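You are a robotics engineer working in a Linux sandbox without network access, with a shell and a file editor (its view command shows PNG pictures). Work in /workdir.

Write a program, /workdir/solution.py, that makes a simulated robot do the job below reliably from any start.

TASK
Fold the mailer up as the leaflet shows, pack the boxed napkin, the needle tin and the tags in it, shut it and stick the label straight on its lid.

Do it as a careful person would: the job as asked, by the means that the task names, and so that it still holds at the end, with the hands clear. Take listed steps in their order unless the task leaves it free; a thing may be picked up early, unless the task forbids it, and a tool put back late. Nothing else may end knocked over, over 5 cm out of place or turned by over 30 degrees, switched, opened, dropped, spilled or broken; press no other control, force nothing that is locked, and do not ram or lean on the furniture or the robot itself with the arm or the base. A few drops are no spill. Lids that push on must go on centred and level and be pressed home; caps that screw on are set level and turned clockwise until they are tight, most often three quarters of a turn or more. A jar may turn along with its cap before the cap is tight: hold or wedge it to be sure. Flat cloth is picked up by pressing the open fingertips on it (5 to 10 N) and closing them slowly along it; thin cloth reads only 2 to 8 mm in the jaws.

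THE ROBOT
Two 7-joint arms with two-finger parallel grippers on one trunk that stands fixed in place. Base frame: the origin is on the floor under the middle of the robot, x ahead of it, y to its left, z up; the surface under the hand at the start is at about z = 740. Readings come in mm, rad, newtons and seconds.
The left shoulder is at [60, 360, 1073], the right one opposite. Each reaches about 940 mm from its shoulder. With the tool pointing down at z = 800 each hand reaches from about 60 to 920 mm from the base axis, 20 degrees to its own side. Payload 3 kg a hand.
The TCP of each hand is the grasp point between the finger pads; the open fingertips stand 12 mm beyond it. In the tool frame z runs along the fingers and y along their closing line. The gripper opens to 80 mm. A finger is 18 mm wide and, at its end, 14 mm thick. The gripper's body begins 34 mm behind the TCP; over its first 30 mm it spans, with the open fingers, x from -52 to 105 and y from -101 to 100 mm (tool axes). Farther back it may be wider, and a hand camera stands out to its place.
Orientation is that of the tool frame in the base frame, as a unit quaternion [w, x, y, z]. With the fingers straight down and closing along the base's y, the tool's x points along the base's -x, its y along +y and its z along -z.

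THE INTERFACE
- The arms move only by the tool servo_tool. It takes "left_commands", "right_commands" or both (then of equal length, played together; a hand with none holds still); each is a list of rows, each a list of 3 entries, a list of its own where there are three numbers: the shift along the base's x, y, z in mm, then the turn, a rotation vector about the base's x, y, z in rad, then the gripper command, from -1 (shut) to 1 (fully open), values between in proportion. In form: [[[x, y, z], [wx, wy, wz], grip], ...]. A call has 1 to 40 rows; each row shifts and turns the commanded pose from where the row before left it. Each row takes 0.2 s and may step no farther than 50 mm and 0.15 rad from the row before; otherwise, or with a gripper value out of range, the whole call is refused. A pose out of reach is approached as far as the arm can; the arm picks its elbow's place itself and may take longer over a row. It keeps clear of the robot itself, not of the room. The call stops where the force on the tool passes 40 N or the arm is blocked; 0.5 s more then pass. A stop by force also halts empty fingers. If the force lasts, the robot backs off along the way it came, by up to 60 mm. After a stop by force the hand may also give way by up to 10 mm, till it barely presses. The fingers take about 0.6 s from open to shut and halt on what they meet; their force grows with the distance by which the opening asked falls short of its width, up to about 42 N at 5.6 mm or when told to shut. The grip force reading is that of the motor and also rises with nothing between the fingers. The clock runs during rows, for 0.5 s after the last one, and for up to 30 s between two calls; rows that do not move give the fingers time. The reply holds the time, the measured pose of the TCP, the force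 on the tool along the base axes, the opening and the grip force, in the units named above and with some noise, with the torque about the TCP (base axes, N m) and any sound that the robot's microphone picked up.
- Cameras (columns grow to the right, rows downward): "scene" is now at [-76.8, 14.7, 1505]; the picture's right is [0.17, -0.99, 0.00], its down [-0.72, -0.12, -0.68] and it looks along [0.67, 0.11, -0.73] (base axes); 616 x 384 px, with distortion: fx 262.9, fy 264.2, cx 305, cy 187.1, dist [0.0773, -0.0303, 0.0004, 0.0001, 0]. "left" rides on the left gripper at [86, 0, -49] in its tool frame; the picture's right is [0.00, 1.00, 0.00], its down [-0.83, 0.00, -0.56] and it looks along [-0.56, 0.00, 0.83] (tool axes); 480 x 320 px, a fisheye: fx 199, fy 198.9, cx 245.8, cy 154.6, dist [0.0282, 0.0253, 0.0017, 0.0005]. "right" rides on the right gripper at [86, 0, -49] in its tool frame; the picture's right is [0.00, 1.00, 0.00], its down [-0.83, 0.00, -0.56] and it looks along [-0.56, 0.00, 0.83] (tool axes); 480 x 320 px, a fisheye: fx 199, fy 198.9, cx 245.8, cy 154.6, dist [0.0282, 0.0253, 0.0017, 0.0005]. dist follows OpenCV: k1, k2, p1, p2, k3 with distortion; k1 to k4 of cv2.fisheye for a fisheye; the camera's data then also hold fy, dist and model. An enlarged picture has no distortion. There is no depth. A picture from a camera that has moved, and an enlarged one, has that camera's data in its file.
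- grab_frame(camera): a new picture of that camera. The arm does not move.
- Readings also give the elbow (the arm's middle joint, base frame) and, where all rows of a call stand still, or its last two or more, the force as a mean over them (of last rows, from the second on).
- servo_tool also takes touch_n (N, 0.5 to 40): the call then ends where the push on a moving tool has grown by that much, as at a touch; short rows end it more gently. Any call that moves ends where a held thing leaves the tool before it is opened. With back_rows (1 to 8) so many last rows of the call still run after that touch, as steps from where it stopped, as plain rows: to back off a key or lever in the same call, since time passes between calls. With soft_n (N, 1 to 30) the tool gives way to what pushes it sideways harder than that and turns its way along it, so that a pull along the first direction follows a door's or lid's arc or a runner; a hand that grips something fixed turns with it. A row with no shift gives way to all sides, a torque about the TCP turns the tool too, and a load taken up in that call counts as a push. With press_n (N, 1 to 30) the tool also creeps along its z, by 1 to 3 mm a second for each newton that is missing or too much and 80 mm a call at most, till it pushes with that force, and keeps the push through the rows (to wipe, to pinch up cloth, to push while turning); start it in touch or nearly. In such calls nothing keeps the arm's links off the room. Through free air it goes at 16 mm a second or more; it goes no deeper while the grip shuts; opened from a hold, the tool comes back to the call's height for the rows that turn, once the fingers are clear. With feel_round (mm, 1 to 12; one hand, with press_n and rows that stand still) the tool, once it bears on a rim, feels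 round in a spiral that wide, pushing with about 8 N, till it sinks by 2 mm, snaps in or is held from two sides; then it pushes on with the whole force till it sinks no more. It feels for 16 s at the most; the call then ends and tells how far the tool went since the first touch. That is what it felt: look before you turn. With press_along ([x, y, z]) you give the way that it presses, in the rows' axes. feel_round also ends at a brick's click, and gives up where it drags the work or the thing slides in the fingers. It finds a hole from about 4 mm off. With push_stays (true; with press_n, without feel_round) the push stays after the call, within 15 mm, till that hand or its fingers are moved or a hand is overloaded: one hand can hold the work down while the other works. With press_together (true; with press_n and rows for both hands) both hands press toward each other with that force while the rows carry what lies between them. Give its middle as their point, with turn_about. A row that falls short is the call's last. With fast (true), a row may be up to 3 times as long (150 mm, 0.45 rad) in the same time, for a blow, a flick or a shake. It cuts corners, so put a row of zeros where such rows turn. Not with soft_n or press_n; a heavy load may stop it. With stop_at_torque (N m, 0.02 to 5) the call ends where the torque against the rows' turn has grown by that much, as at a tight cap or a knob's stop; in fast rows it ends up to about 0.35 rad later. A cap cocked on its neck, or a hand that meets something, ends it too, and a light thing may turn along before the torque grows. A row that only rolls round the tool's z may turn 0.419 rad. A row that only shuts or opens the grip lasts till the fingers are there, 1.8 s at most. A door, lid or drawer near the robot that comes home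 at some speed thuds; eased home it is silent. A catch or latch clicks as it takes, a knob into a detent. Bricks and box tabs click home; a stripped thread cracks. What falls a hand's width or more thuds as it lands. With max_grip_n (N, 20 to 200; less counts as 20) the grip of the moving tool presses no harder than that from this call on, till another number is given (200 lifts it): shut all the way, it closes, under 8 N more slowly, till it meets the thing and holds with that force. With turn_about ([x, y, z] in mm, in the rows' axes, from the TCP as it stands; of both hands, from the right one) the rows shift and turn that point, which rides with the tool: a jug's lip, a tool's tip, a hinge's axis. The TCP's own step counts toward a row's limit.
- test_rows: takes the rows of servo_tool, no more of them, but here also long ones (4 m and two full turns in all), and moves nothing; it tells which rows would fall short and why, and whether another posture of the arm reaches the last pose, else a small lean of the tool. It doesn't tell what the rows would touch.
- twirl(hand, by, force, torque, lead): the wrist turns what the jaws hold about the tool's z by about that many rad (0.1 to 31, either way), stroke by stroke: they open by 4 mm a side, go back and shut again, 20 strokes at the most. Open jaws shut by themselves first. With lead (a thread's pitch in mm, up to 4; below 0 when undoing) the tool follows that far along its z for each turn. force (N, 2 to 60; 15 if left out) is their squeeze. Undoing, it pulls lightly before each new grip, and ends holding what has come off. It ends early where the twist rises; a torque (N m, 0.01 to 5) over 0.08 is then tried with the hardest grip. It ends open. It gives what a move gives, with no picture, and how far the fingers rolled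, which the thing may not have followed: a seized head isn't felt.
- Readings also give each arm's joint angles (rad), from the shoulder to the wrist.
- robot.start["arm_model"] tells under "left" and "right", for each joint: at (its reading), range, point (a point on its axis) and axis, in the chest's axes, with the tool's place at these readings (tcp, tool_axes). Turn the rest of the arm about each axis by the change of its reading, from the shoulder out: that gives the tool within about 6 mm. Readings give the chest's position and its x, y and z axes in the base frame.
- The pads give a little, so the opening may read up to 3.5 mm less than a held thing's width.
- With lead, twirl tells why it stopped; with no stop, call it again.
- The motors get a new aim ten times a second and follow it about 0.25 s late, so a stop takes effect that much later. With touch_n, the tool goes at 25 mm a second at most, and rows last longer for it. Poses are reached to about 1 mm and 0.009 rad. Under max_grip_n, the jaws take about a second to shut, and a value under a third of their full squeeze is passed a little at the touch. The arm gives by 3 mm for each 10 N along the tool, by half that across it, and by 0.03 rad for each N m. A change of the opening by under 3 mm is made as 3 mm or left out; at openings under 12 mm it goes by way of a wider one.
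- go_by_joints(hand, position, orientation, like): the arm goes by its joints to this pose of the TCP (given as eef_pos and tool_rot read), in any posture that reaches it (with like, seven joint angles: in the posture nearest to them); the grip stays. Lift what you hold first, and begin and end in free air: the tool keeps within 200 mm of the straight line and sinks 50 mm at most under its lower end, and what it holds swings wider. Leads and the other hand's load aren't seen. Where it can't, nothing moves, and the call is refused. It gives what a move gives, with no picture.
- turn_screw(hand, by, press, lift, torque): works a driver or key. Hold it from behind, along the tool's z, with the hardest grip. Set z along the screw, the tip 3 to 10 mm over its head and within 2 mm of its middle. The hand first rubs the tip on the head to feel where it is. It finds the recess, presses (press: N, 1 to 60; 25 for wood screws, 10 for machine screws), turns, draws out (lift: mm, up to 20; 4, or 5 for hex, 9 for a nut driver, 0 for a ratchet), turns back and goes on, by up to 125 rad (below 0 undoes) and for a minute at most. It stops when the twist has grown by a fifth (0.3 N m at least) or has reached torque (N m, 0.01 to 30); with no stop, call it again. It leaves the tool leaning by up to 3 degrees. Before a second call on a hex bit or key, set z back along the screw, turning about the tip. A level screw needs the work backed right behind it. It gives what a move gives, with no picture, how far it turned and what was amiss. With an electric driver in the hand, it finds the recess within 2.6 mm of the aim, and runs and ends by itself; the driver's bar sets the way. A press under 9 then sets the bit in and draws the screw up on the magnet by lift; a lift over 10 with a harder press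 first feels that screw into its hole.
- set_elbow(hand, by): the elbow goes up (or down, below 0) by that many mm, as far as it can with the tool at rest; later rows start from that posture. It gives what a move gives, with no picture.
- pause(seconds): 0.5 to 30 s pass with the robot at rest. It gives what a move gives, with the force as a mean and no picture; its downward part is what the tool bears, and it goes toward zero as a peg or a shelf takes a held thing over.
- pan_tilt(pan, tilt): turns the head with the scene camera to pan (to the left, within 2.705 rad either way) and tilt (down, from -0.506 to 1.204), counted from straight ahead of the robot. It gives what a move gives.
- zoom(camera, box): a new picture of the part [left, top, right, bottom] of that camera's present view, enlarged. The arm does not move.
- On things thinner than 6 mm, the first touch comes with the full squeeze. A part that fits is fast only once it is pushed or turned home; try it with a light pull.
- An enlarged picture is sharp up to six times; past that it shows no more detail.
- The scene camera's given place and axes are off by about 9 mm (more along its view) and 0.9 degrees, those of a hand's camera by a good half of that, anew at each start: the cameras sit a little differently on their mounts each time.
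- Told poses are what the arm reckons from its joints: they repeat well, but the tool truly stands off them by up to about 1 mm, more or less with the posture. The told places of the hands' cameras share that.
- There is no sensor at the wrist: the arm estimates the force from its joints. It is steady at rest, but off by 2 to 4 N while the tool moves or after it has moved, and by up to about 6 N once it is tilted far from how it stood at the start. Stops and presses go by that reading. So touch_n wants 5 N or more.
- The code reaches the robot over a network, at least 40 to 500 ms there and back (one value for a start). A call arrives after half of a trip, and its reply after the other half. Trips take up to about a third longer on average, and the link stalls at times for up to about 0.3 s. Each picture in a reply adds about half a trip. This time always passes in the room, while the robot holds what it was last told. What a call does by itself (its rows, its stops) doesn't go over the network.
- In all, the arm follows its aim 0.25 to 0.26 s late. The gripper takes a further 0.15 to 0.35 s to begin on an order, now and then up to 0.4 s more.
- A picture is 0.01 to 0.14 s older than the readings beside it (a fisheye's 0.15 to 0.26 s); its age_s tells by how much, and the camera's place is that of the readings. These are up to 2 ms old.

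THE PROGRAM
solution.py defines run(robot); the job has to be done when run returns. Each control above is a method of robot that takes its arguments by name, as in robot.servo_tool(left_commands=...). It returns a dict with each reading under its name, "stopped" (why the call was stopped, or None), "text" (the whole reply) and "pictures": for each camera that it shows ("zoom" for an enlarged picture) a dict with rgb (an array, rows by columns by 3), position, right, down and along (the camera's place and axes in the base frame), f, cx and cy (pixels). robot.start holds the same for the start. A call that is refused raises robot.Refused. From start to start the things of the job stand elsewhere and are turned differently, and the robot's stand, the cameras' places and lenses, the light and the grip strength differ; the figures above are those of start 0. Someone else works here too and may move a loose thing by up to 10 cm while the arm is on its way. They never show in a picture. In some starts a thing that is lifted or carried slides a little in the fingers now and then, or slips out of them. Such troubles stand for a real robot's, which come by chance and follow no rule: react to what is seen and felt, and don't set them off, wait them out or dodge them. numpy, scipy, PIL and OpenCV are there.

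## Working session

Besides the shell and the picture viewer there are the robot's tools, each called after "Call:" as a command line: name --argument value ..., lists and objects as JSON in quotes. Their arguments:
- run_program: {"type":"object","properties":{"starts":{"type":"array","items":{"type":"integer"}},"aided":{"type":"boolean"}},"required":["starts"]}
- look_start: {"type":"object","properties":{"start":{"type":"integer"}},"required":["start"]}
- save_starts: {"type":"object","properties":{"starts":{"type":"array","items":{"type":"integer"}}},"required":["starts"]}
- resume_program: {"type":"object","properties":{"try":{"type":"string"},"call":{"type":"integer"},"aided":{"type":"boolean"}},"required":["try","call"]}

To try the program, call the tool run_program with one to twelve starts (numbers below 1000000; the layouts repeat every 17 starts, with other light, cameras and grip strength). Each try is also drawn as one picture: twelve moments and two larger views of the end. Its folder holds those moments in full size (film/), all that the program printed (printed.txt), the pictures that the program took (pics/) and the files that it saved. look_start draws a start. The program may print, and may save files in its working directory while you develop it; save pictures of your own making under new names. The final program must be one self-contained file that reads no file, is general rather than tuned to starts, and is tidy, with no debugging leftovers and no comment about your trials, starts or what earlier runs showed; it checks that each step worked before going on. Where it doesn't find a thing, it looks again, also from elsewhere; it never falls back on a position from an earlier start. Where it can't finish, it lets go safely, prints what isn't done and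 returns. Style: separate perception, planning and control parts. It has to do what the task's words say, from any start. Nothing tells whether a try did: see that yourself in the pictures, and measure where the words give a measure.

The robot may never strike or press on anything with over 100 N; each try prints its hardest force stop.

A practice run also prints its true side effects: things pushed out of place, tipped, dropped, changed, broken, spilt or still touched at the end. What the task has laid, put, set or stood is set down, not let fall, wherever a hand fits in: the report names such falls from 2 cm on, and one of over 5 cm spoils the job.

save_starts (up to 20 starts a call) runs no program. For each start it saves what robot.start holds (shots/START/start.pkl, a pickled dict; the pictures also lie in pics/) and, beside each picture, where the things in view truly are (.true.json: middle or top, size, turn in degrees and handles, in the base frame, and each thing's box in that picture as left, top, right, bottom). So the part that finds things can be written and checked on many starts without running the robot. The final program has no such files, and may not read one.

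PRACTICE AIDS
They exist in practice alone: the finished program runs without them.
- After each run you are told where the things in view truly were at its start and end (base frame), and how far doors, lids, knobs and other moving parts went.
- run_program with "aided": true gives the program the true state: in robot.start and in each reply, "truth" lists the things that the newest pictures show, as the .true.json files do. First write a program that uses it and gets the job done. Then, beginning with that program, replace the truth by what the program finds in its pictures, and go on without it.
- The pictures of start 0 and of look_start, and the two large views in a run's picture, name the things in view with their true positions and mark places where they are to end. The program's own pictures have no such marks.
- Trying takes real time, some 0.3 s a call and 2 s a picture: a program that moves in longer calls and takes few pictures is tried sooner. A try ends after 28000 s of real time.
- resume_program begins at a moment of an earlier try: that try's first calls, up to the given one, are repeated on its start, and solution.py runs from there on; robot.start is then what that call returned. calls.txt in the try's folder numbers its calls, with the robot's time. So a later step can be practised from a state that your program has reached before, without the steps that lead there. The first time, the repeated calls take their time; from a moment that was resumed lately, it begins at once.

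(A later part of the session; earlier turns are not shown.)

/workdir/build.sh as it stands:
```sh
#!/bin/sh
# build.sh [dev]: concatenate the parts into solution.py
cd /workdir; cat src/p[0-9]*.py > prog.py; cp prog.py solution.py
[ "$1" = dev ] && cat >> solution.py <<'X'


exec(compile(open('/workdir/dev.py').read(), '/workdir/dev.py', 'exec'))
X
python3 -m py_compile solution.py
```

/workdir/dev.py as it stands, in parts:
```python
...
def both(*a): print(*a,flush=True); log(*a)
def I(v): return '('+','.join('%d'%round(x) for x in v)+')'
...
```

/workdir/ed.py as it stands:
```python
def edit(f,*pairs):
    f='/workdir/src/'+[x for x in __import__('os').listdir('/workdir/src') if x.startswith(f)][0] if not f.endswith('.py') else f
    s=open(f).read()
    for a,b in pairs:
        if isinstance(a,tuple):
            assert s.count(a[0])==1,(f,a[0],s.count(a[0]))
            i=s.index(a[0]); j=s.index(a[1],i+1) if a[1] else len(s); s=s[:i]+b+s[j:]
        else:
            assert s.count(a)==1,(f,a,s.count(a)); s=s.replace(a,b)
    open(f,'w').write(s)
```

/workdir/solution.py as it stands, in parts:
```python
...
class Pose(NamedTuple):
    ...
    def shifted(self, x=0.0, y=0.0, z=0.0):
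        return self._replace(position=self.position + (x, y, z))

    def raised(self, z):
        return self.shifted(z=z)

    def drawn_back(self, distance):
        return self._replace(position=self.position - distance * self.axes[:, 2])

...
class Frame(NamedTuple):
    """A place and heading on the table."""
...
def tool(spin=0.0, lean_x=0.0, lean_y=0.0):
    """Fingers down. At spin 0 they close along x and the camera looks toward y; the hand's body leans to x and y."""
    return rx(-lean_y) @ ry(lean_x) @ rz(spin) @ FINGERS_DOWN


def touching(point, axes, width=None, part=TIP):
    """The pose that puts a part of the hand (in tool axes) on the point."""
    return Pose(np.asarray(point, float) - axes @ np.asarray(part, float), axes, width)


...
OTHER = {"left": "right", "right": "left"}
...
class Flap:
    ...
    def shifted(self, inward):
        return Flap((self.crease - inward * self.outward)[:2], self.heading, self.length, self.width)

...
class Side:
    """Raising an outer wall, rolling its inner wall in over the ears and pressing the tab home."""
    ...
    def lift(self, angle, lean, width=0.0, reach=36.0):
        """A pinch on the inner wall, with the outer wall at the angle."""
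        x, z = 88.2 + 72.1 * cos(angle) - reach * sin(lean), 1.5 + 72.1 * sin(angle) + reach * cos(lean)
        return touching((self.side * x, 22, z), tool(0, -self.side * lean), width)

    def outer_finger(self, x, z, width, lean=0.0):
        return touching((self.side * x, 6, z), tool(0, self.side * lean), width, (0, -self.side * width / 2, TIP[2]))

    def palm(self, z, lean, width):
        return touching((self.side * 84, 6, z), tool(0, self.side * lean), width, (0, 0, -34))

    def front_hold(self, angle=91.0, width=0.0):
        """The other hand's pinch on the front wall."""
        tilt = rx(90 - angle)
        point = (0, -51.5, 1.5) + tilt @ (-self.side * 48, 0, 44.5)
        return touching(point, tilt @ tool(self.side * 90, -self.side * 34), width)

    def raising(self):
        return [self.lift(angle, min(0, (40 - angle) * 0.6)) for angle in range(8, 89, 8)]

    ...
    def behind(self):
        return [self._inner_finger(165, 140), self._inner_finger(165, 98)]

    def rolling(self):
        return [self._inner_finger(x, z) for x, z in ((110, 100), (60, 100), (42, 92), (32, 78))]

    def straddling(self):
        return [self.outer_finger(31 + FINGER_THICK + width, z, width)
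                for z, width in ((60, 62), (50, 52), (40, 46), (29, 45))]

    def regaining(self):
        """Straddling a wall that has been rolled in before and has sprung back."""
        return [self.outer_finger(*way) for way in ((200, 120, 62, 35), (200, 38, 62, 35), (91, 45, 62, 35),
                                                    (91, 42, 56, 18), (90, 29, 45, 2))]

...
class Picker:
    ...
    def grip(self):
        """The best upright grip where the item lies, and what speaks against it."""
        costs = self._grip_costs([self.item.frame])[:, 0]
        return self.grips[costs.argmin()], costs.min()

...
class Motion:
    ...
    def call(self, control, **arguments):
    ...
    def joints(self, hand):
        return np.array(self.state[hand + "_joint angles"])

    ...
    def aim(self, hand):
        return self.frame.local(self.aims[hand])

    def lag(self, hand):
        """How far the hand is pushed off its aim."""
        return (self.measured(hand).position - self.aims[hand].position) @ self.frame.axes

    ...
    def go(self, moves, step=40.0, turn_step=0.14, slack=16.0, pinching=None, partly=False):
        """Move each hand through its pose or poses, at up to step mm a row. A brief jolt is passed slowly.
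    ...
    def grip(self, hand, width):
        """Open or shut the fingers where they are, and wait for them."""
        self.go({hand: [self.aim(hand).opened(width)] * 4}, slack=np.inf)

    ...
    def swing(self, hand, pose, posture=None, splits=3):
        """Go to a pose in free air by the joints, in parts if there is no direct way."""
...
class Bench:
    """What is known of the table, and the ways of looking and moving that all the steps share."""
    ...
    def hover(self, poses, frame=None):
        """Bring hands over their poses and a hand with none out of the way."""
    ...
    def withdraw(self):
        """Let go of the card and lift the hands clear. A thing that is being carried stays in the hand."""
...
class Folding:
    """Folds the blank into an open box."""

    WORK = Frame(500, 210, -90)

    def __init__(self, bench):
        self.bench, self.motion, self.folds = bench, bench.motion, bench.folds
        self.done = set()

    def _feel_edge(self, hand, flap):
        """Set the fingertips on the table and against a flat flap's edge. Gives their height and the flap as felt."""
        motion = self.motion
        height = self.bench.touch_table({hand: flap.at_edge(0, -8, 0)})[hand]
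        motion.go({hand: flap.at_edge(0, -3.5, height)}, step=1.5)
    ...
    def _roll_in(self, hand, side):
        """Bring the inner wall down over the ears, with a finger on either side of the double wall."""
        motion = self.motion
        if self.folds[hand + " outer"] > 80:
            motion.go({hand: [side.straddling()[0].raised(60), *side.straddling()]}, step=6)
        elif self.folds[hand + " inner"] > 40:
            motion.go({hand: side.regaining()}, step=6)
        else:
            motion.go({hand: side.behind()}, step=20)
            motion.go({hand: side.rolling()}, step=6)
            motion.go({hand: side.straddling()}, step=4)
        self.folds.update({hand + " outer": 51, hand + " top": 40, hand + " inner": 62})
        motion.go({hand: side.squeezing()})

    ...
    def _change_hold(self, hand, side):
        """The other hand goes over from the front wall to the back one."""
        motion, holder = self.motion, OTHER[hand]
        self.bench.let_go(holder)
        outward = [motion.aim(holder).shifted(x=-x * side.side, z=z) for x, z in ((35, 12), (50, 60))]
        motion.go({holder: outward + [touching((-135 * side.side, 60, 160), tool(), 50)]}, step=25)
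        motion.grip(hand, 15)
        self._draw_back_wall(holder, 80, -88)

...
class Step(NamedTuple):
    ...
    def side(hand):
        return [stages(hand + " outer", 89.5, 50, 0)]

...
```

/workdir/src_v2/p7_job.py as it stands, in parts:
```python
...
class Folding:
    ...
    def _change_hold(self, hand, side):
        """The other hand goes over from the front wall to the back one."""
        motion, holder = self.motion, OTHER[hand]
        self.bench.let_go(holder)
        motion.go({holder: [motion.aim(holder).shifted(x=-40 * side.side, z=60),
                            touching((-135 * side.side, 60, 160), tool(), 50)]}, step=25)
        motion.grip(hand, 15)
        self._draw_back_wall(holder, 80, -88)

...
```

```bash
cd /workdir; sed -e 's/  */ /g' runs/118_start83/log.txt | cut -d'|' -f1 | cut -c1-230 | grep -v "hover\|rise"
```

```text
== frame (531, 207, -89.5)
 run:2515 t14 l at(-160,22,123) lag(0,0,1) F(1,0,-2) w50 r at(82,-68,120) lag(0,0,0) F(-1,1,2) w50 
 run:2515 t15 l at(-160,22,98) lag(0,0,1) F(1,0,-1) w50 r at(81,-67,94) lag(0,0,0) F(-1,0,2) w50 
 run:2516 t16 r at(49,-59,44) lag(1,0,-1) F(-2,0,2) w50 
 run:2516 t18 r at(48,-53,44) lag(0,1,1) F(0,0,2) w0 
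before [-0.07, 0.24, 0.05, 2.43, -0.02, 0.48, 0.01] [0.44, 0.76, 0.49, 1.95, 0.85, 0.15, 1.49]
 run:2518 t28 l at(-69,7,30) lag(-1,1,0) F(3,1,1) w45 
 run:2518 t30 l at(-83,7,29) lag(-1,1,0) F(3,0,0) w15 
 run:2518 t31 l at(-86,7,25) lag(0,1,1) F(1,1,-1) w8 
after [0.36, 0.43, -0.18, 2.42, 0.15, 0.3, 0.06] [0.44, 0.76, 0.49, 1.95, 0.85, 0.14, 1.49]
 let_go:1814 t33 r at(48,-53,44) lag(0,0,1) F(-1,0,2) w40 
 ! let_go:1815 ['right hand out of reach, approached as far as the arm can: row 3 (row 3: the arm would meet the other arm; short by 15.0 mm and 0.0 rad)']
 let_go:1815 t34 r at(64,-52,67) lag(0,0,0) F(-1,-1,2) w40 
 _change_hold:2100 t38 r at(135,60,161) lag(0,0,1) F(-1,-1,1) w50 
 _change_hold:2101 t40 l at(-86,7,25) lag(0,1,1) F(2,0,-1) w15 
 _draw_back_wall:2049 t42 r at(73,120,82) lag(0,1,0) F(-1,-1,3) w50 
 <lambda>:2508 t44 r at(73,120,82) lag(0,1,0) F(-1,-1,3) w2 
 _draw_back_wall:2052 t47 r at(73,111,84) lag(0,0,-1) F(-2,-1,2) w2 
changed
 run:2522 t49 l at(-86,7,25) lag(0,1,1) F(2,0,-1) w80 
 withdraw:1820 t50 l at(-86,8,25) lag(0,1,0) F(1,0,-1) w80 r at(72,111,84) lag(0,0,0) F(-2,-1,2) w2 
 let_go:1814 t51 l at(-86,8,25) lag(0,1,0) F(1,0,-1) w80 
 let_go:1815 t52 l at(-85,7,70) lag(-1,1,0) F(0,2,0) w80 
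 let_go:1814 t54 r at(72,111,84) lag(0,0,0) F(-2,-1,2) w28 
 let_go:1815 t55 r at(72,103,128) lag(-1,0,0) F(0,0,0) w28 
 withdraw:1828 t58 l at(-85,8,178) lag(-1,1,1) F(-2,-1,1) w80 r at(72,103,235) lag(0,0,0) F(0,0,1) w28 
== frame (545, 222, -93)
 run:2515 t74 l at(-161,22,123) lag(0,0,0) F(0,1,0) w50 r at(82,-67,120) lag(0,0,0) F(-1,0,2) w50 
 run:2515 t76 l at(-161,22,98) lag(0,0,1) F(0,-1,0) w50 r at(82,-68,95) lag(0,0,0) F(-2,0,3) w50 
 run:2516 t77 r at(49,-59,46) lag(1,1,0) F(-1,0,3) w50 
 run:2516 t78 r at(48,-53,43) lag(0,0,0) F(-1,-1,2) w0 
before [-0.01, 0.29, -0.03, 2.35, 0.02, 0.51, -0.11] [0.44, 0.8, 0.5, 1.9, 0.7, 0.1, 1.67]
 run:2518 t89 l at(-68,6,30) lag(0,0,0) F(2,-1,-1) w45 
 run:2518 t90 l at(-83,6,30) lag(0,0,0) F(1,1,-1) w15 
 run:2518 t92 l at(-86,6,25) lag(0,0,0) F(1,1,0) w8 
after [0.33, 0.46, -0.19, 2.37, 0.16, 0.32, -0.04] [0.44, 0.8, 0.5, 1.9, 0.7, 0.1, 1.67]
 let_go:1814 t94 r at(48,-53,43) lag(0,0,0) F(-2,0,1) w40 
 ! let_go:1815 ['right hand out of reach, approached as far as the arm can: row 2 (row 2: the arm would meet the other arm; short by 12.0 mm and 0.0 rad)']
 let_go:1815 t95 r at(58,-53,57) lag(0,0,0) F(-3,0,1) w40 
 ! _change_hold:2100 ['right hand out of reach, approached as far as the arm can: row 1 (row 1: the arm would meet the other arm; short by 17.0 mm and 0.0 rad)']
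 TROUBLE ('a pose was out of reach',) ['run:2520', '_change_hold:2100', 'go:1497'] 
 _change_hold:2100 t96 r at(59,-53,58) lag(0,0,0) F(-3,0,1) w40 
trouble a pose was out of reach
 run:2522 t98 l at(-86,6,25) lag(0,0,0) F(1,1,0) w80 
 withdraw:1820 t99 l at(-86,6,25) lag(0,0,0) F(1,1,0) w80 r at(59,-53,58) lag(0,0,0) F(-2,0,1) w50 
 let_go:1814 t100 l at(-86,6,25) lag(0,0,0) F(1,1,0) w80 
 let_go:1815 t102 l at(-85,5,70) lag(0,-1,0) F(0,0,-1) w80 
 let_go:1814 t103 r at(59,-53,58) lag(0,0,0) F(-2,0,1) w50 
 let_go:1815 t104 r at(84,-51,96) lag(0,1,0) F(-3,1,0) w50 
 withdraw:1828 t107 l at(-85,5,177) lag(-1,-1,0) F(-1,0,0) w80 r at(84,-52,203) lag(0,0,0) F(-2,0,1) w50 
== frame (518, 198, -86)
 run:2515 t123 l at(-160,22,122) lag(0,0,0) F(0,0,-2) w50 r at(81,-67,119) lag(0,0,0) F(-2,0,2) w50 
 run:2515 t124 l at(-160,22,98) lag(0,0,0) F(0,0,0) w50 r at(82,-68,94) lag(0,0,0) F(-1,0,2) w50 
 run:2516 t125 r at(47,-60,46) lag(-1,0,1) F(0,1,3) w50 
 run:2516 t127 r at(48,-53,43) lag(0,0,0) F(-3,0,3) w0 
before [-0.07, 0.19, 0.07, 2.51, -0.03, 0.44, 0.09] [0.43, 0.73, 0.49, 1.99, 0.91, 0.18, 1.37]
 run:2518 t138 l at(-68,6,30) lag(0,0,0) F(1,0,0) w45 
 run:2518 t139 l at(-83,6,30) lag(0,0,1) F(1,0,-2) w15 
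 run:2518 t140 l at(-86,6,25) lag(0,0,0) F(2,0,-2) w8 
after [0.32, 0.4, -0.13, 2.48, 0.05, 0.27, 0.22] [0.43, 0.73, 0.49, 1.98, 0.91, 0.19, 1.38]
 let_go:1814 t142 r at(48,-53,44) lag(0,0,1) F(-3,1,2) w40 
 let_go:1815 t143 r at(73,-52,80) lag(0,0,0) F(-2,1,1) w40 
 _change_hold:2100 t148 r at(136,61,160) lag(1,1,0) F(-1,-2,1) w50 
 _change_hold:2101 t149 l at(-86,6,24) lag(-1,0,0) F(2,0,-2) w15 
 _draw_back_wall:2049 t152 r at(73,120,82) lag(0,0,-1) F(-2,-1,2) w50 
 <lambda>:2508 t154 r at(73,119,82) lag(0,0,0) F(-2,0,2) w3 
 _draw_back_wall:2052 t157 r at(73,111,83) lag(0,0,-1) F(-2,0,2) w3 
changed
 run:2522 t159 l at(-86,6,24) lag(-1,0,0) F(1,0,-2) w80 
 withdraw:1820 t160 l at(-87,6,25) lag(-1,0,0) F(1,0,-2) w80 r at(73,111,82) lag(0,0,-1) F(-2,-1,2) w3 
 let_go:1814 t161 l at(-87,6,25) lag(-1,0,0) F(1,0,-2) w80 
 let_go:1815 t162 l at(-86,5,70) lag(-1,-1,0) F(1,1,-2) w80 
 let_go:1814 t164 r at(73,111,82) lag(0,0,-1) F(-2,-1,2) w28 
 let_go:1815 t165 r at(74,103,127) lag(1,0,-1) F(-2,1,0) w28 
 withdraw:1828 t168 l at(-86,5,178) lag(-2,-1,1) F(0,-2,-1) w80 r at(73,103,234) lag(0,0,-1) F(-1,-1,1) w28 
```

```bash
cd /workdir; rm -rf /workdir/lock; mkdir lock; cat > air.py <<'E'

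def run(robot):
    for k in range(9):
        try: os.close(os.open(f'/workdir/lock/{k}',os.O_CREAT|os.O_EXCL)); break
        except FileExistsError: pass
    b=Bench(robot); m=b.motion; side=Side('left'); F=Folding(b); b.pinch=lambda h: m.grip(h,3)
    J=lambda t: both(t,m.joints('left').round(2).tolist(),I(m.state['left_elbow']),m.joints('right').round(2).tolist(),I(m.state['right_elbow']))
    for fr in ((545,222,-93),(550,190,-98)):
        b.mailer=m.frame=Frame(*fr); both('== variant',k,'frame',fr)
        try:
            poses={'left': side.lift(0,0,50).raised(60), 'right': side.front_hold(80,50).drawn_back(60)}
            b.hover(poses); m.go(poses,step=25)
            m.go({'right':[side.front_hold(80,50),side.front_hold().raised(-3).shifted(y=-2.5)]},step=20)
            if k==0:
                m.go({'left':[side.lift(0,0,50)]+side.raising()},step=8,turn_step=0.07); m.go({'left':[side.lift(72,-15),side.lift(54,0),side.lift(54,0,40,85)]+side.behind()+side.rolling()+side.straddling()},step=12,turn_step=0.07)
            else:
                m.go({'left':side.regaining()},step=6)
            J('straddled')
            if k:
                r=m.call('set_elbow',hand='left',by=60 if k==1 else -15); both(r['text'][-260:].replace('\n',' | ')); J('elbow'); both('lag',m.lag('left'))
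            m.go({'left':[side.outer_finger(90,29,15,2),side.palm(70,-2,8)]},step=4); J('palm')
            F._change_hold('left',side); both('changed')
        except Trouble as e: both('trouble',e)
        m.grip('left',80); b.withdraw()
E
./build.sh dev; cat air.py >> solution.py
```

```text
(no output)
```

Call:
run_program --starts '[83,15,49]' --aided true

```text
start 83: the program ran to its end; ended at 77 s after 39 calls; force stops 0; side effects: none; picture: runs/119_start83/film.png
truly, at the start (base frame, mm): mailer middle [498.0, 267.0, 741.0], turned -35.0 degrees; boxed napkin middle [609.0, -213.0, 754.0], turned -9.0 degrees; mailer inside top [500.0, 270.0, 743.0], turned -35.0 degrees; needle tin middle [547.0, -283.0, 754.0], turned -16.0 degrees; tags middle [641.0, -300.0, 754.0], turned -7.0 degrees; label middle [626.0, -119.0, 821.0], turned -11.0 degrees; mailer right back ear middle [634.0, 274.0, 741.0], turned to 0.0 degrees (shut 90.0, open 0.0); mailer right outer wall middle [598.0, 198.0, 741.0], turned to -0.0 degrees (shut 90.0, open 0.0); mailer back wall middle [546.0, 336.0, 741.0], turned to -0.0 degrees (shut 90.0, open 0.0); mailer right wall top middle [627.0, 178.0, 741.0], turned to -0.0 degrees (shut 90.0, open 0.0); mailer right front ear middle [540.0, 138.0, 741.0], turned to -0.0 degrees (shut 90.0, open 0.0); mailer right inner wall middle [656.0, 158.0, 741.0], turned to -0.0 degrees (shut 90.0, open 0.0); mailer right lid wing middle [676.0, 347.0, 741.0], turned to 0.0 degrees (shut 90.0, open 0.0); mailer front wall middle [451.0, 198.0, 741.0], turned to 0.0 degrees (shut 90.0, open 0.0); mailer lid middle [593.0, 404.0, 741.0], turned to -0.0 degrees (shut 90.0, open 0.0); order board middle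 [617.0, -169.0, 743.0], turned -11.0 degrees
truly, at the end (base frame, mm): mailer middle [498.0, 267.0, 741.0], turned -35.0 degrees; boxed napkin middle [609.0, -213.0, 754.0], turned -9.0 degrees; mailer inside top [500.0, 270.0, 743.0], turned -35.0 degrees; needle tin middle [547.0, -283.0, 754.0], turned -16.0 degrees; tags middle [641.0, -300.0, 754.0], turned -7.0 degrees; label middle [626.0, -119.0, 821.0], turned -11.0 degrees; mailer right back ear middle [634.0, 274.0, 741.0], turned to 0.0 degrees (shut 90.0, open 0.0); mailer back wall middle [546.0, 336.0, 741.0], turned to -0.0 degrees (shut 90.0, open 0.0); mailer right outer wall middle [598.0, 198.0, 741.0], turned to -0.0 degrees (shut 90.0, open 0.0); mailer right front ear middle [540.0, 138.0, 741.0], turned to -0.0 degrees (shut 90.0, open 0.0); mailer right wall top middle [627.0, 178.0, 741.0], turned to -0.0 degrees (shut 90.0, open 0.0); mailer right lid wing middle [676.0, 347.0, 741.0], turned to 0.0 degrees (shut 90.0, open 0.0); mailer front wall middle [451.0, 198.0, 741.0], turned to 0.0 degrees (shut 90.0, open 0.0); mailer lid middle [593.0, 404.0, 741.0], turned to -0.0 degrees (shut 90.0, open 0.0); mailer right inner wall middle [656.0, 158.0, 741.0], turned to -0.0 degrees (shut 90.0, open 0.0); mailer left back ear middle [456.0, 396.0, 741.0], turned to 0.0 degrees (shut 90.0, open 0.0)
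truly, parts that move: mailer right back ear turns from 90 (shut) to 0 (open) degrees: 0 at the start, 0 to 0 on the way, 0 at the end; mailer right outer wall turns from 90 (shut) to 0 (open) degrees: -0 at the start, -0 to -0 on the way, -0 at the end; mailer back wall turns from 90 (shut) to 0 (open) degrees: -0 at the start, -0 to -0 on the way, -0 at the end; mailer right wall top turns from 90 (shut) to 0 (open) degrees: -0 at the start, -0 to -0 on the way, -0 at the end; mailer right front ear turns from 90 (shut) to 0 (open) degrees: -0 at the start, -0 to -0 on the way, -0 at the end; mailer right inner wall turns from 90 (shut) to 0 (open) degrees: -0 at the start, -0 to -0 on the way, -0 at the end; mailer right lid wing turns from 90 (shut) to 0 (open) degrees: 0 at the start, 0 to 0 on the way, 0 at the end; mailer front wall turns from 90 (shut) to 0 (open) degrees: 0 at the start, 0 to 0 on the way, 0 at the end
== variant 2 frame (545, 222, -93)
straddled [0.27, 0.44, -0.11, 2.37, 0.24, 0.35, -0.1] (264,312,1324) [0.45, 0.8, 0.5, 1.9, 0.72, 0.1, 1.66] (293,-204,1241)
ce: 19.6 | right_joint angles: [0.45, 0.803, 0.496, 1.899, 0.717, 0.099, 1.662] | right_elbow: [292.9, -204.0, 1241.1] | chest position: [-0.0, -0.2, 1072.9] | chest axes: [[1.0, -0.0001, 0.0], [0.0001, 1.0, 0.0001], [0.0, -0.0001, 1.0]] | head pan, tilt: [0.101, 0.871]
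elbow [0.71, 0.51, -0.5, 2.33, 0.68, 0.44, -0.42] (250,247,1313) [0.45, 0.8, 0.5, 1.9, 0.72, 0.1, 1.66] (293,-204,1241)
lag [ 0.3 -0.1  0.1]
palm [0.74, 0.54, -0.53, 2.34, 0.64, 0.4, -0.38] (254,240,1307) [0.45, 0.8, 0.5, 1.9, 0.72, 0.1, 1.66] (293,-204,1241)
trouble a pose was out of reach
== variant 2 frame (550, 190, -98)
straddled [0.36, 0.47, -0.13, 2.31, 0.26, 0.37, -0.14] (266,295,1318) [0.39, 0.78, 0.55, 1.97, 0.85, 0.02, 1.58] (295,-216,1249)
ce: 17.6 | right_joint angles: [0.393, 0.778, 0.546, 1.967, 0.853, 0.021, 1.58] | right_elbow: [295.0, -217.0, 1249.0] | chest position: [-0.0, -0.3, 1072.9] | chest axes: [[1.0, -0.0001, 0.0], [0.0001, 1.0, 0.0001], [0.0, -0.0001, 1.0]] | head pan, tilt: [0.101, 0.871]
elbow [0.74, 0.53, -0.47, 2.28, 0.66, 0.45, -0.42] (251,238,1308) [0.39, 0.78, 0.55, 1.97, 0.85, 0.02, 1.58] (295,-217,1249)
lag [0.3 0.1 0.1]
palm [0.77, 0.56, -0.52, 2.28, 0.59, 0.43, -0.37] (253,229,1302) [0.39, 0.78, 0.55, 1.97, 0.85, 0.02, 1.58] (295,-216,1249)
trouble a pose was out of reach

start 15: the program ran to its end; ended at 76 s after 39 calls; force stops 0; side effects: none; picture: runs/119_start15/film.png
truly, at the start (base frame, mm): mailer middle [498.0, 267.0, 741.0], turned -35.0 degrees; boxed napkin middle [609.0, -213.0, 754.0], turned -9.0 degrees; mailer inside top [500.0, 270.0, 743.0], turned -35.0 degrees; needle tin middle [547.0, -283.0, 754.0], turned -16.0 degrees; tags middle [641.0, -300.0, 754.0], turned -7.0 degrees; label middle [626.0, -119.0, 821.0], turned -11.0 degrees; mailer front wall middle [451.0, 198.0, 741.0], turned to 0.0 degrees (shut 90.0, open 0.0); mailer right front ear middle [540.0, 138.0, 741.0], turned to -0.0 degrees (shut 90.0, open 0.0); mailer right outer wall middle [598.0,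 198.0, 741.0], turned to -0.0 degrees (shut 90.0, open 0.0); mailer back wall middle [546.0, 336.0, 741.0], turned to -0.0 degrees (shut 90.0, open 0.0); mailer left front ear middle [363.0, 260.0, 741.0], turned to -0.0 degrees (shut 90.0, open 0.0); mailer left outer wall middle [399.0, 336.0, 741.0], turned to -0.0 degrees (shut 90.0, open 0.0); mailer right back ear middle [634.0, 274.0, 741.0], turned to 0.0 degrees (shut 90.0, open 0.0); mailer right wall top middle [627.0, 178.0, 741.0], turned to -0.0 degrees (shut 90.0, open 0.0); label feeder middle [635.0, -74.0, 783.0], turned -11.0 degrees; mailer left back ear middle [456.0, 396.0, 741.0], turned to 0.0 degrees (shut 90.0, open 0.0)
truly, at the end (base frame, mm): mailer middle [498.0, 267.0, 741.0], turned -35.0 degrees; boxed napkin middle [609.0, -213.0, 754.0], turned -9.0 degrees; mailer inside top [500.0, 270.0, 743.0], turned -35.0 degrees; needle tin middle [547.0, -283.0, 754.0], turned -16.0 degrees; tags middle [641.0, -300.0, 754.0], turned -7.0 degrees; label middle [626.0, -119.0, 821.0], turned -11.0 degrees; mailer right back ear middle [634.0, 274.0, 741.0], turned to 0.0 degrees (shut 90.0, open 0.0); mailer back wall middle [546.0, 336.0, 741.0], turned to -0.0 degrees (shut 90.0, open 0.0); mailer right outer wall middle [598.0, 198.0, 741.0], turned to -0.0 degrees (shut 90.0, open 0.0); mailer right front ear middle [540.0, 138.0, 741.0], turned to -0.0 degrees (shut 90.0, open 0.0); mailer right wall top middle [627.0, 178.0, 741.0], turned to -0.0 degrees (shut 90.0, open 0.0); mailer right lid wing middle [676.0, 347.0, 741.0], turned to 0.0 degrees (shut 90.0, open 0.0); mailer front wall middle [451.0, 198.0, 741.0], turned to 0.0 degrees (shut 90.0, open 0.0); mailer lid middle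 [593.0, 404.0, 741.0], turned to -0.0 degrees (shut 90.0, open 0.0); mailer right inner wall middle [656.0, 158.0, 741.0], turned to -0.0 degrees (shut 90.0, open 0.0); mailer left back ear middle [456.0, 396.0, 741.0], turned to 0.0 degrees (shut 90.0, open 0.0)
truly, parts that move: mailer front wall turns from 90 (shut) to 0 (open) degrees: 0 at the start, 0 to 0 on the way, 0 at the end; mailer right front ear turns from 90 (shut) to 0 (open) degrees: -0 at the start, -0 to -0 on the way, -0 at the end; mailer right outer wall turns from 90 (shut) to 0 (open) degrees: -0 at the start, -0 to -0 on the way, -0 at the end; mailer back wall turns from 90 (shut) to 0 (open) degrees: -0 at the start, -0 to -0 on the way, -0 at the end; mailer left front ear turns from 90 (shut) to 0 (open) degrees: -0 at the start, -0 to -0 on the way, -0 at the end; mailer left outer wall turns from 90 (shut) to 0 (open) degrees: -0 at the start, -0 to -0 on the way, -0 at the end; mailer right back ear turns from 90 (shut) to 0 (open) degrees: 0 at the start, 0 to 0 on the way, 0 at the end; mailer right wall top turns from 90 (shut) to 0 (open) degrees: -0 at the start, -0 to -0 on the way, -0 at the end
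== variant 1 frame (545, 222, -93)
straddled [0.22, 0.44, -0.06, 2.37, 0.19, 0.34, -0.08] (264,320,1325) [0.46, 0.8, 0.49, 1.9, 0.72, 0.11, 1.66] (292,-203,1241)
ght_finger_force: 27.0 | right_joint angles: [0.456, 0.801, 0.489, 1.895, 0.723, 0.106, 1.658] | right_elbow: [292.2, -203.2, 1241.2] | chest position: [0.0, -0.0, 1073.0] | chest axes: [[1.0, 0.0, 0.0], [0.0, 1.0, 0.0], [0.0, 0.0, 1.0]] | head pan, tilt: [0.033, 0.883]
elbow [0.22, 0.44, -0.06, 2.37, 0.2, 0.34, -0.08] (264,320,1325) [0.46, 0.8, 0.49, 1.9, 0.72, 0.11, 1.66] (292,-203,1241)
lag [-0.2 -0.6  0.2]
palm [0.29, 0.45, -0.15, 2.37, 0.11, 0.33, -0.0] (267,312,1321) [0.46, 0.8, 0.49, 1.9, 0.72, 0.11, 1.66] (292,-203,1241)
trouble a pose was out of reach
== variant 1 frame (550, 190, -98)
straddled [0.35, 0.47, -0.13, 2.31, 0.26, 0.38, -0.15] (266,296,1318) [0.39, 0.78, 0.55, 1.97, 0.83, 0.02, 1.6] (296,-218,1248)
ght_finger_force: 28.0 | right_joint angles: [0.386, 0.778, 0.548, 1.969, 0.829, 0.024, 1.599] | right_elbow: [296.0, -218.0, 1247.8] | chest position: [0.0, -0.0, 1073.0] | chest axes: [[1.0, 0.0, 0.0], [0.0, 1.0, 0.0], [0.0, 0.0, 1.0]] | head pan, tilt: [0.033, 0.883]
elbow [0.35, 0.47, -0.13, 2.31, 0.26, 0.38, -0.15] (266,296,1318) [0.39, 0.78, 0.55, 1.97, 0.83, 0.02, 1.6] (296,-218,1248)
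lag [0.5 0.1 0.4]
palm [0.42, 0.49, -0.21, 2.31, 0.18, 0.36, -0.08] (268,287,1314) [0.39, 0.78, 0.55, 1.97, 0.83, 0.02, 1.6] (296,-218,1248)
trouble a pose was out of reach

start 49: the program ran to its end; ended at 118 s after 47 calls; force stops 0; side effects: none; picture: runs/119_start49/film.png
truly, at the start (base frame, mm): mailer middle [498.0, 267.0, 741.0], turned -35.0 degrees; boxed napkin middle [609.0, -213.0, 754.0], turned -9.0 degrees; mailer inside top [500.0, 270.0, 743.0], turned -35.0 degrees; needle tin middle [547.0, -283.0, 754.0], turned -16.0 degrees; tags middle [641.0, -300.0, 754.0], turned -7.0 degrees; label middle [626.0, -119.0, 821.0], turned -11.0 degrees; mailer right outer wall middle [598.0, 198.0, 741.0], turned to -0.0 degrees (shut 90.0, open 0.0); mailer right front ear middle [540.0, 138.0, 741.0], turned to -0.0 degrees (shut 90.0, open 0.0); mailer front wall middle [451.0, 198.0, 741.0], turned to 0.0 degrees (shut 90.0, open 0.0); mailer right wall top middle [627.0, 178.0, 741.0], turned to -0.0 degrees (shut 90.0, open 0.0); mailer right back ear middle [634.0, 274.0, 741.0], turned to 0.0 degrees (shut 90.0, open 0.0); mailer back wall middle [546.0, 336.0, 741.0], turned to -0.0 degrees (shut 90.0, open 0.0); mailer right inner wall middle [656.0, 158.0, 741.0], turned to -0.0 degrees (shut 90.0, open 0.0); mailer left front ear middle [363.0, 260.0, 741.0], turned to -0.0 degrees (shut 90.0, open 0.0); mailer left outer wall middle [399.0, 336.0, 741.0], turned to -0.0 degrees (shut 90.0, open 0.0); mailer right lid wing middle [676.0, 347.0, 741.0], turned to 0.0 degrees (shut 90.0, open 0.0)
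truly, at the end (base frame, mm): mailer middle [498.0, 267.0, 741.0], turned -35.0 degrees; boxed napkin middle [609.0, -213.0, 754.0], turned -9.0 degrees; mailer inside top [500.0, 270.0, 743.0], turned -35.0 degrees; needle tin middle [547.0, -283.0, 754.0], turned -16.0 degrees; tags middle [641.0, -300.0, 754.0], turned -7.0 degrees; label middle [626.0, -119.0, 821.0], turned -11.0 degrees; mailer right back ear middle [634.0, 274.0, 741.0], turned to 0.0 degrees (shut 90.0, open 0.0); mailer back wall middle [546.0, 336.0, 741.0], turned to -0.0 degrees (shut 90.0, open 0.0); mailer right outer wall middle [598.0, 198.0, 741.0], turned to -0.0 degrees (shut 90.0, open 0.0); mailer right wall top middle [627.0, 178.0, 741.0], turned to -0.0 degrees (shut 90.0, open 0.0); mailer right lid wing middle [676.0, 347.0, 741.0], turned to 0.0 degrees (shut 90.0, open 0.0); mailer lid middle [593.0, 404.0, 741.0], turned to -0.0 degrees (shut 90.0, open 0.0); mailer right front ear middle [540.0, 138.0, 741.0], turned to -0.0 degrees (shut 90.0, open 0.0); mailer front wall middle [451.0, 198.0, 741.0], turned to 0.0 degrees (shut 90.0, open 0.0); mailer right inner wall middle [656.0, 158.0, 741.0], turned to -0.0 degrees (shut 90.0, open 0.0); mailer left back ear middle [456.0, 396.0, 741.0], turned to 0.0 degrees (shut 90.0, open 0.0)
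truly, parts that move: mailer right outer wall turns from 90 (shut) to 0 (open) degrees: -0 at the start, -0 to -0 on the way, -0 at the end; mailer right front ear turns from 90 (shut) to 0 (open) degrees: -0 at the start, -0 to -0 on the way, -0 at the end; mailer front wall turns from 90 (shut) to 0 (open) degrees: 0 at the start, 0 to 0 on the way, 0 at the end; mailer right wall top turns from 90 (shut) to 0 (open) degrees: -0 at the start, -0 to -0 on the way, -0 at the end; mailer right back ear turns from 90 (shut) to 0 (open) degrees: 0 at the start, 0 to 0 on the way, 0 at the end; mailer back wall turns from 90 (shut) to 0 (open) degrees: -0 at the start, -0 to -0 on the way, -0 at the end; mailer right inner wall turns from 90 (shut) to 0 (open) degrees: -0 at the start, -0 to -0 on the way, -0 at the end; mailer left front ear turns from 90 (shut) to 0 (open) degrees: -0 at the start, -0 to -0 on the way, -0 at the end
== variant 0 frame (545, 222, -93)
straddled [0.09, 0.44, 0.05, 2.37, -0.06, 0.33, 0.13] (268,338,1324) [0.45, 0.8, 0.5, 1.9, 0.72, 0.1, 1.65] (293,-204,1240)
palm [0.11, 0.45, -0.0, 2.37, -0.1, 0.33, 0.15] (271,337,1322) [0.45, 0.8, 0.5, 1.9, 0.72, 0.1, 1.65] (293,-204,1240)
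changed
== variant 0 frame (550, 190, -98)
straddled [0.23, 0.47, -0.02, 2.32, 0.03, 0.35, 0.04] (271,313,1318) [0.38, 0.78, 0.55, 1.97, 0.82, 0.02, 1.61] (297,-218,1248)
palm [0.24, 0.48, -0.06, 2.31, -0.01, 0.35, 0.06] (274,313,1315) [0.38, 0.78, 0.55, 1.97, 0.82, 0.02, 1.61] (297,-218,1248)
changed
```

```bash
cd /workdir; python3 - <<'E'
from ed import edit
edit('p7',
('''        outward = [motion.aim(holder).shifted(x=-x * side.side, z=z) for x, z in ((35, 12), (50, 60))]
        motion.go({holder: outward + [touching((-135 * side.side, 60, 160), tool(), 50)]}, step=25)
''','''        motion.go({holder: [motion.aim(holder).shifted(x=-40 * side.side, z=60),
                            touching((-135 * side.side, 60, 160), tool(), 50)]}, step=25)
'''),
('''        elif self.folds[hand + " inner"] > 40:
''','''        elif self.folds[hand + " inner"] > 40:
            motion.swing(hand, motion.aim(hand), motion.joints(hand) + side.side * self.ELBOW_OUT)
'''),
('''    WORK = Frame(500, 210, -90)
''','''    WORK = Frame(500, 210, -90)
    ELBOW_OUT = np.array([0.35, 0, -0.35, 0, 0.4, 0, -0.3])  # Leaves room for the other arm beside a leaning hand.
'''))
E
rm -rf /workdir/lock; mkdir lock; cat > air.py <<'E'

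def run(robot):
    for k in range(9):
        try: os.close(os.open(f'/workdir/lock/{k}',os.O_CREAT|os.O_EXCL)); break
        except FileExistsError: pass
    hand='right' if k==2 else 'left'; holder=OTHER[hand]
    b=Bench(robot); m=b.motion; side=Side(hand); F=Folding(b); b.pinch=lambda h: m.grip(h,3)
    J=lambda t: both(t,m.joints('left').round(2).tolist(),I(m.state['left_elbow']),m.joints('right').round(2).tolist(),I(m.state['right_elbow']))
    for fr in (((545,222,-93),(550,190,-98)),((531,207,-89),(490,240,-84)),((531,207,-89),(505,225,-95)))[k]:
        b.mailer=m.frame=Frame(*fr); both('== variant',k,'frame',fr)
        try:
            poses={hand: side.lift(0,0,50).raised(60), holder: side.front_hold(80,50).drawn_back(60)}
            b.hover(poses); m.go(poses,step=25)
            m.go({holder:[side.front_hold(80,50),side.front_hold().raised(-3).shifted(y=-2.5)]},step=20)
            b.folds.update({hand+' outer':50,hand+' inner':62}); J('before')
            F._roll_in(hand,side); J('straddled')
            m.go({hand:[side.palm(75,-6,8),side.palm(70,-2,8)]},step=4); J('palm')
            if hand=='left': F._change_hold(hand,side); both('changed')
        except Trouble as e: both('trouble',e)
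        m.grip(hand,80); b.withdraw()
E
./build.sh dev; cat air.py >> solution.py
```

```text
(no output)
```

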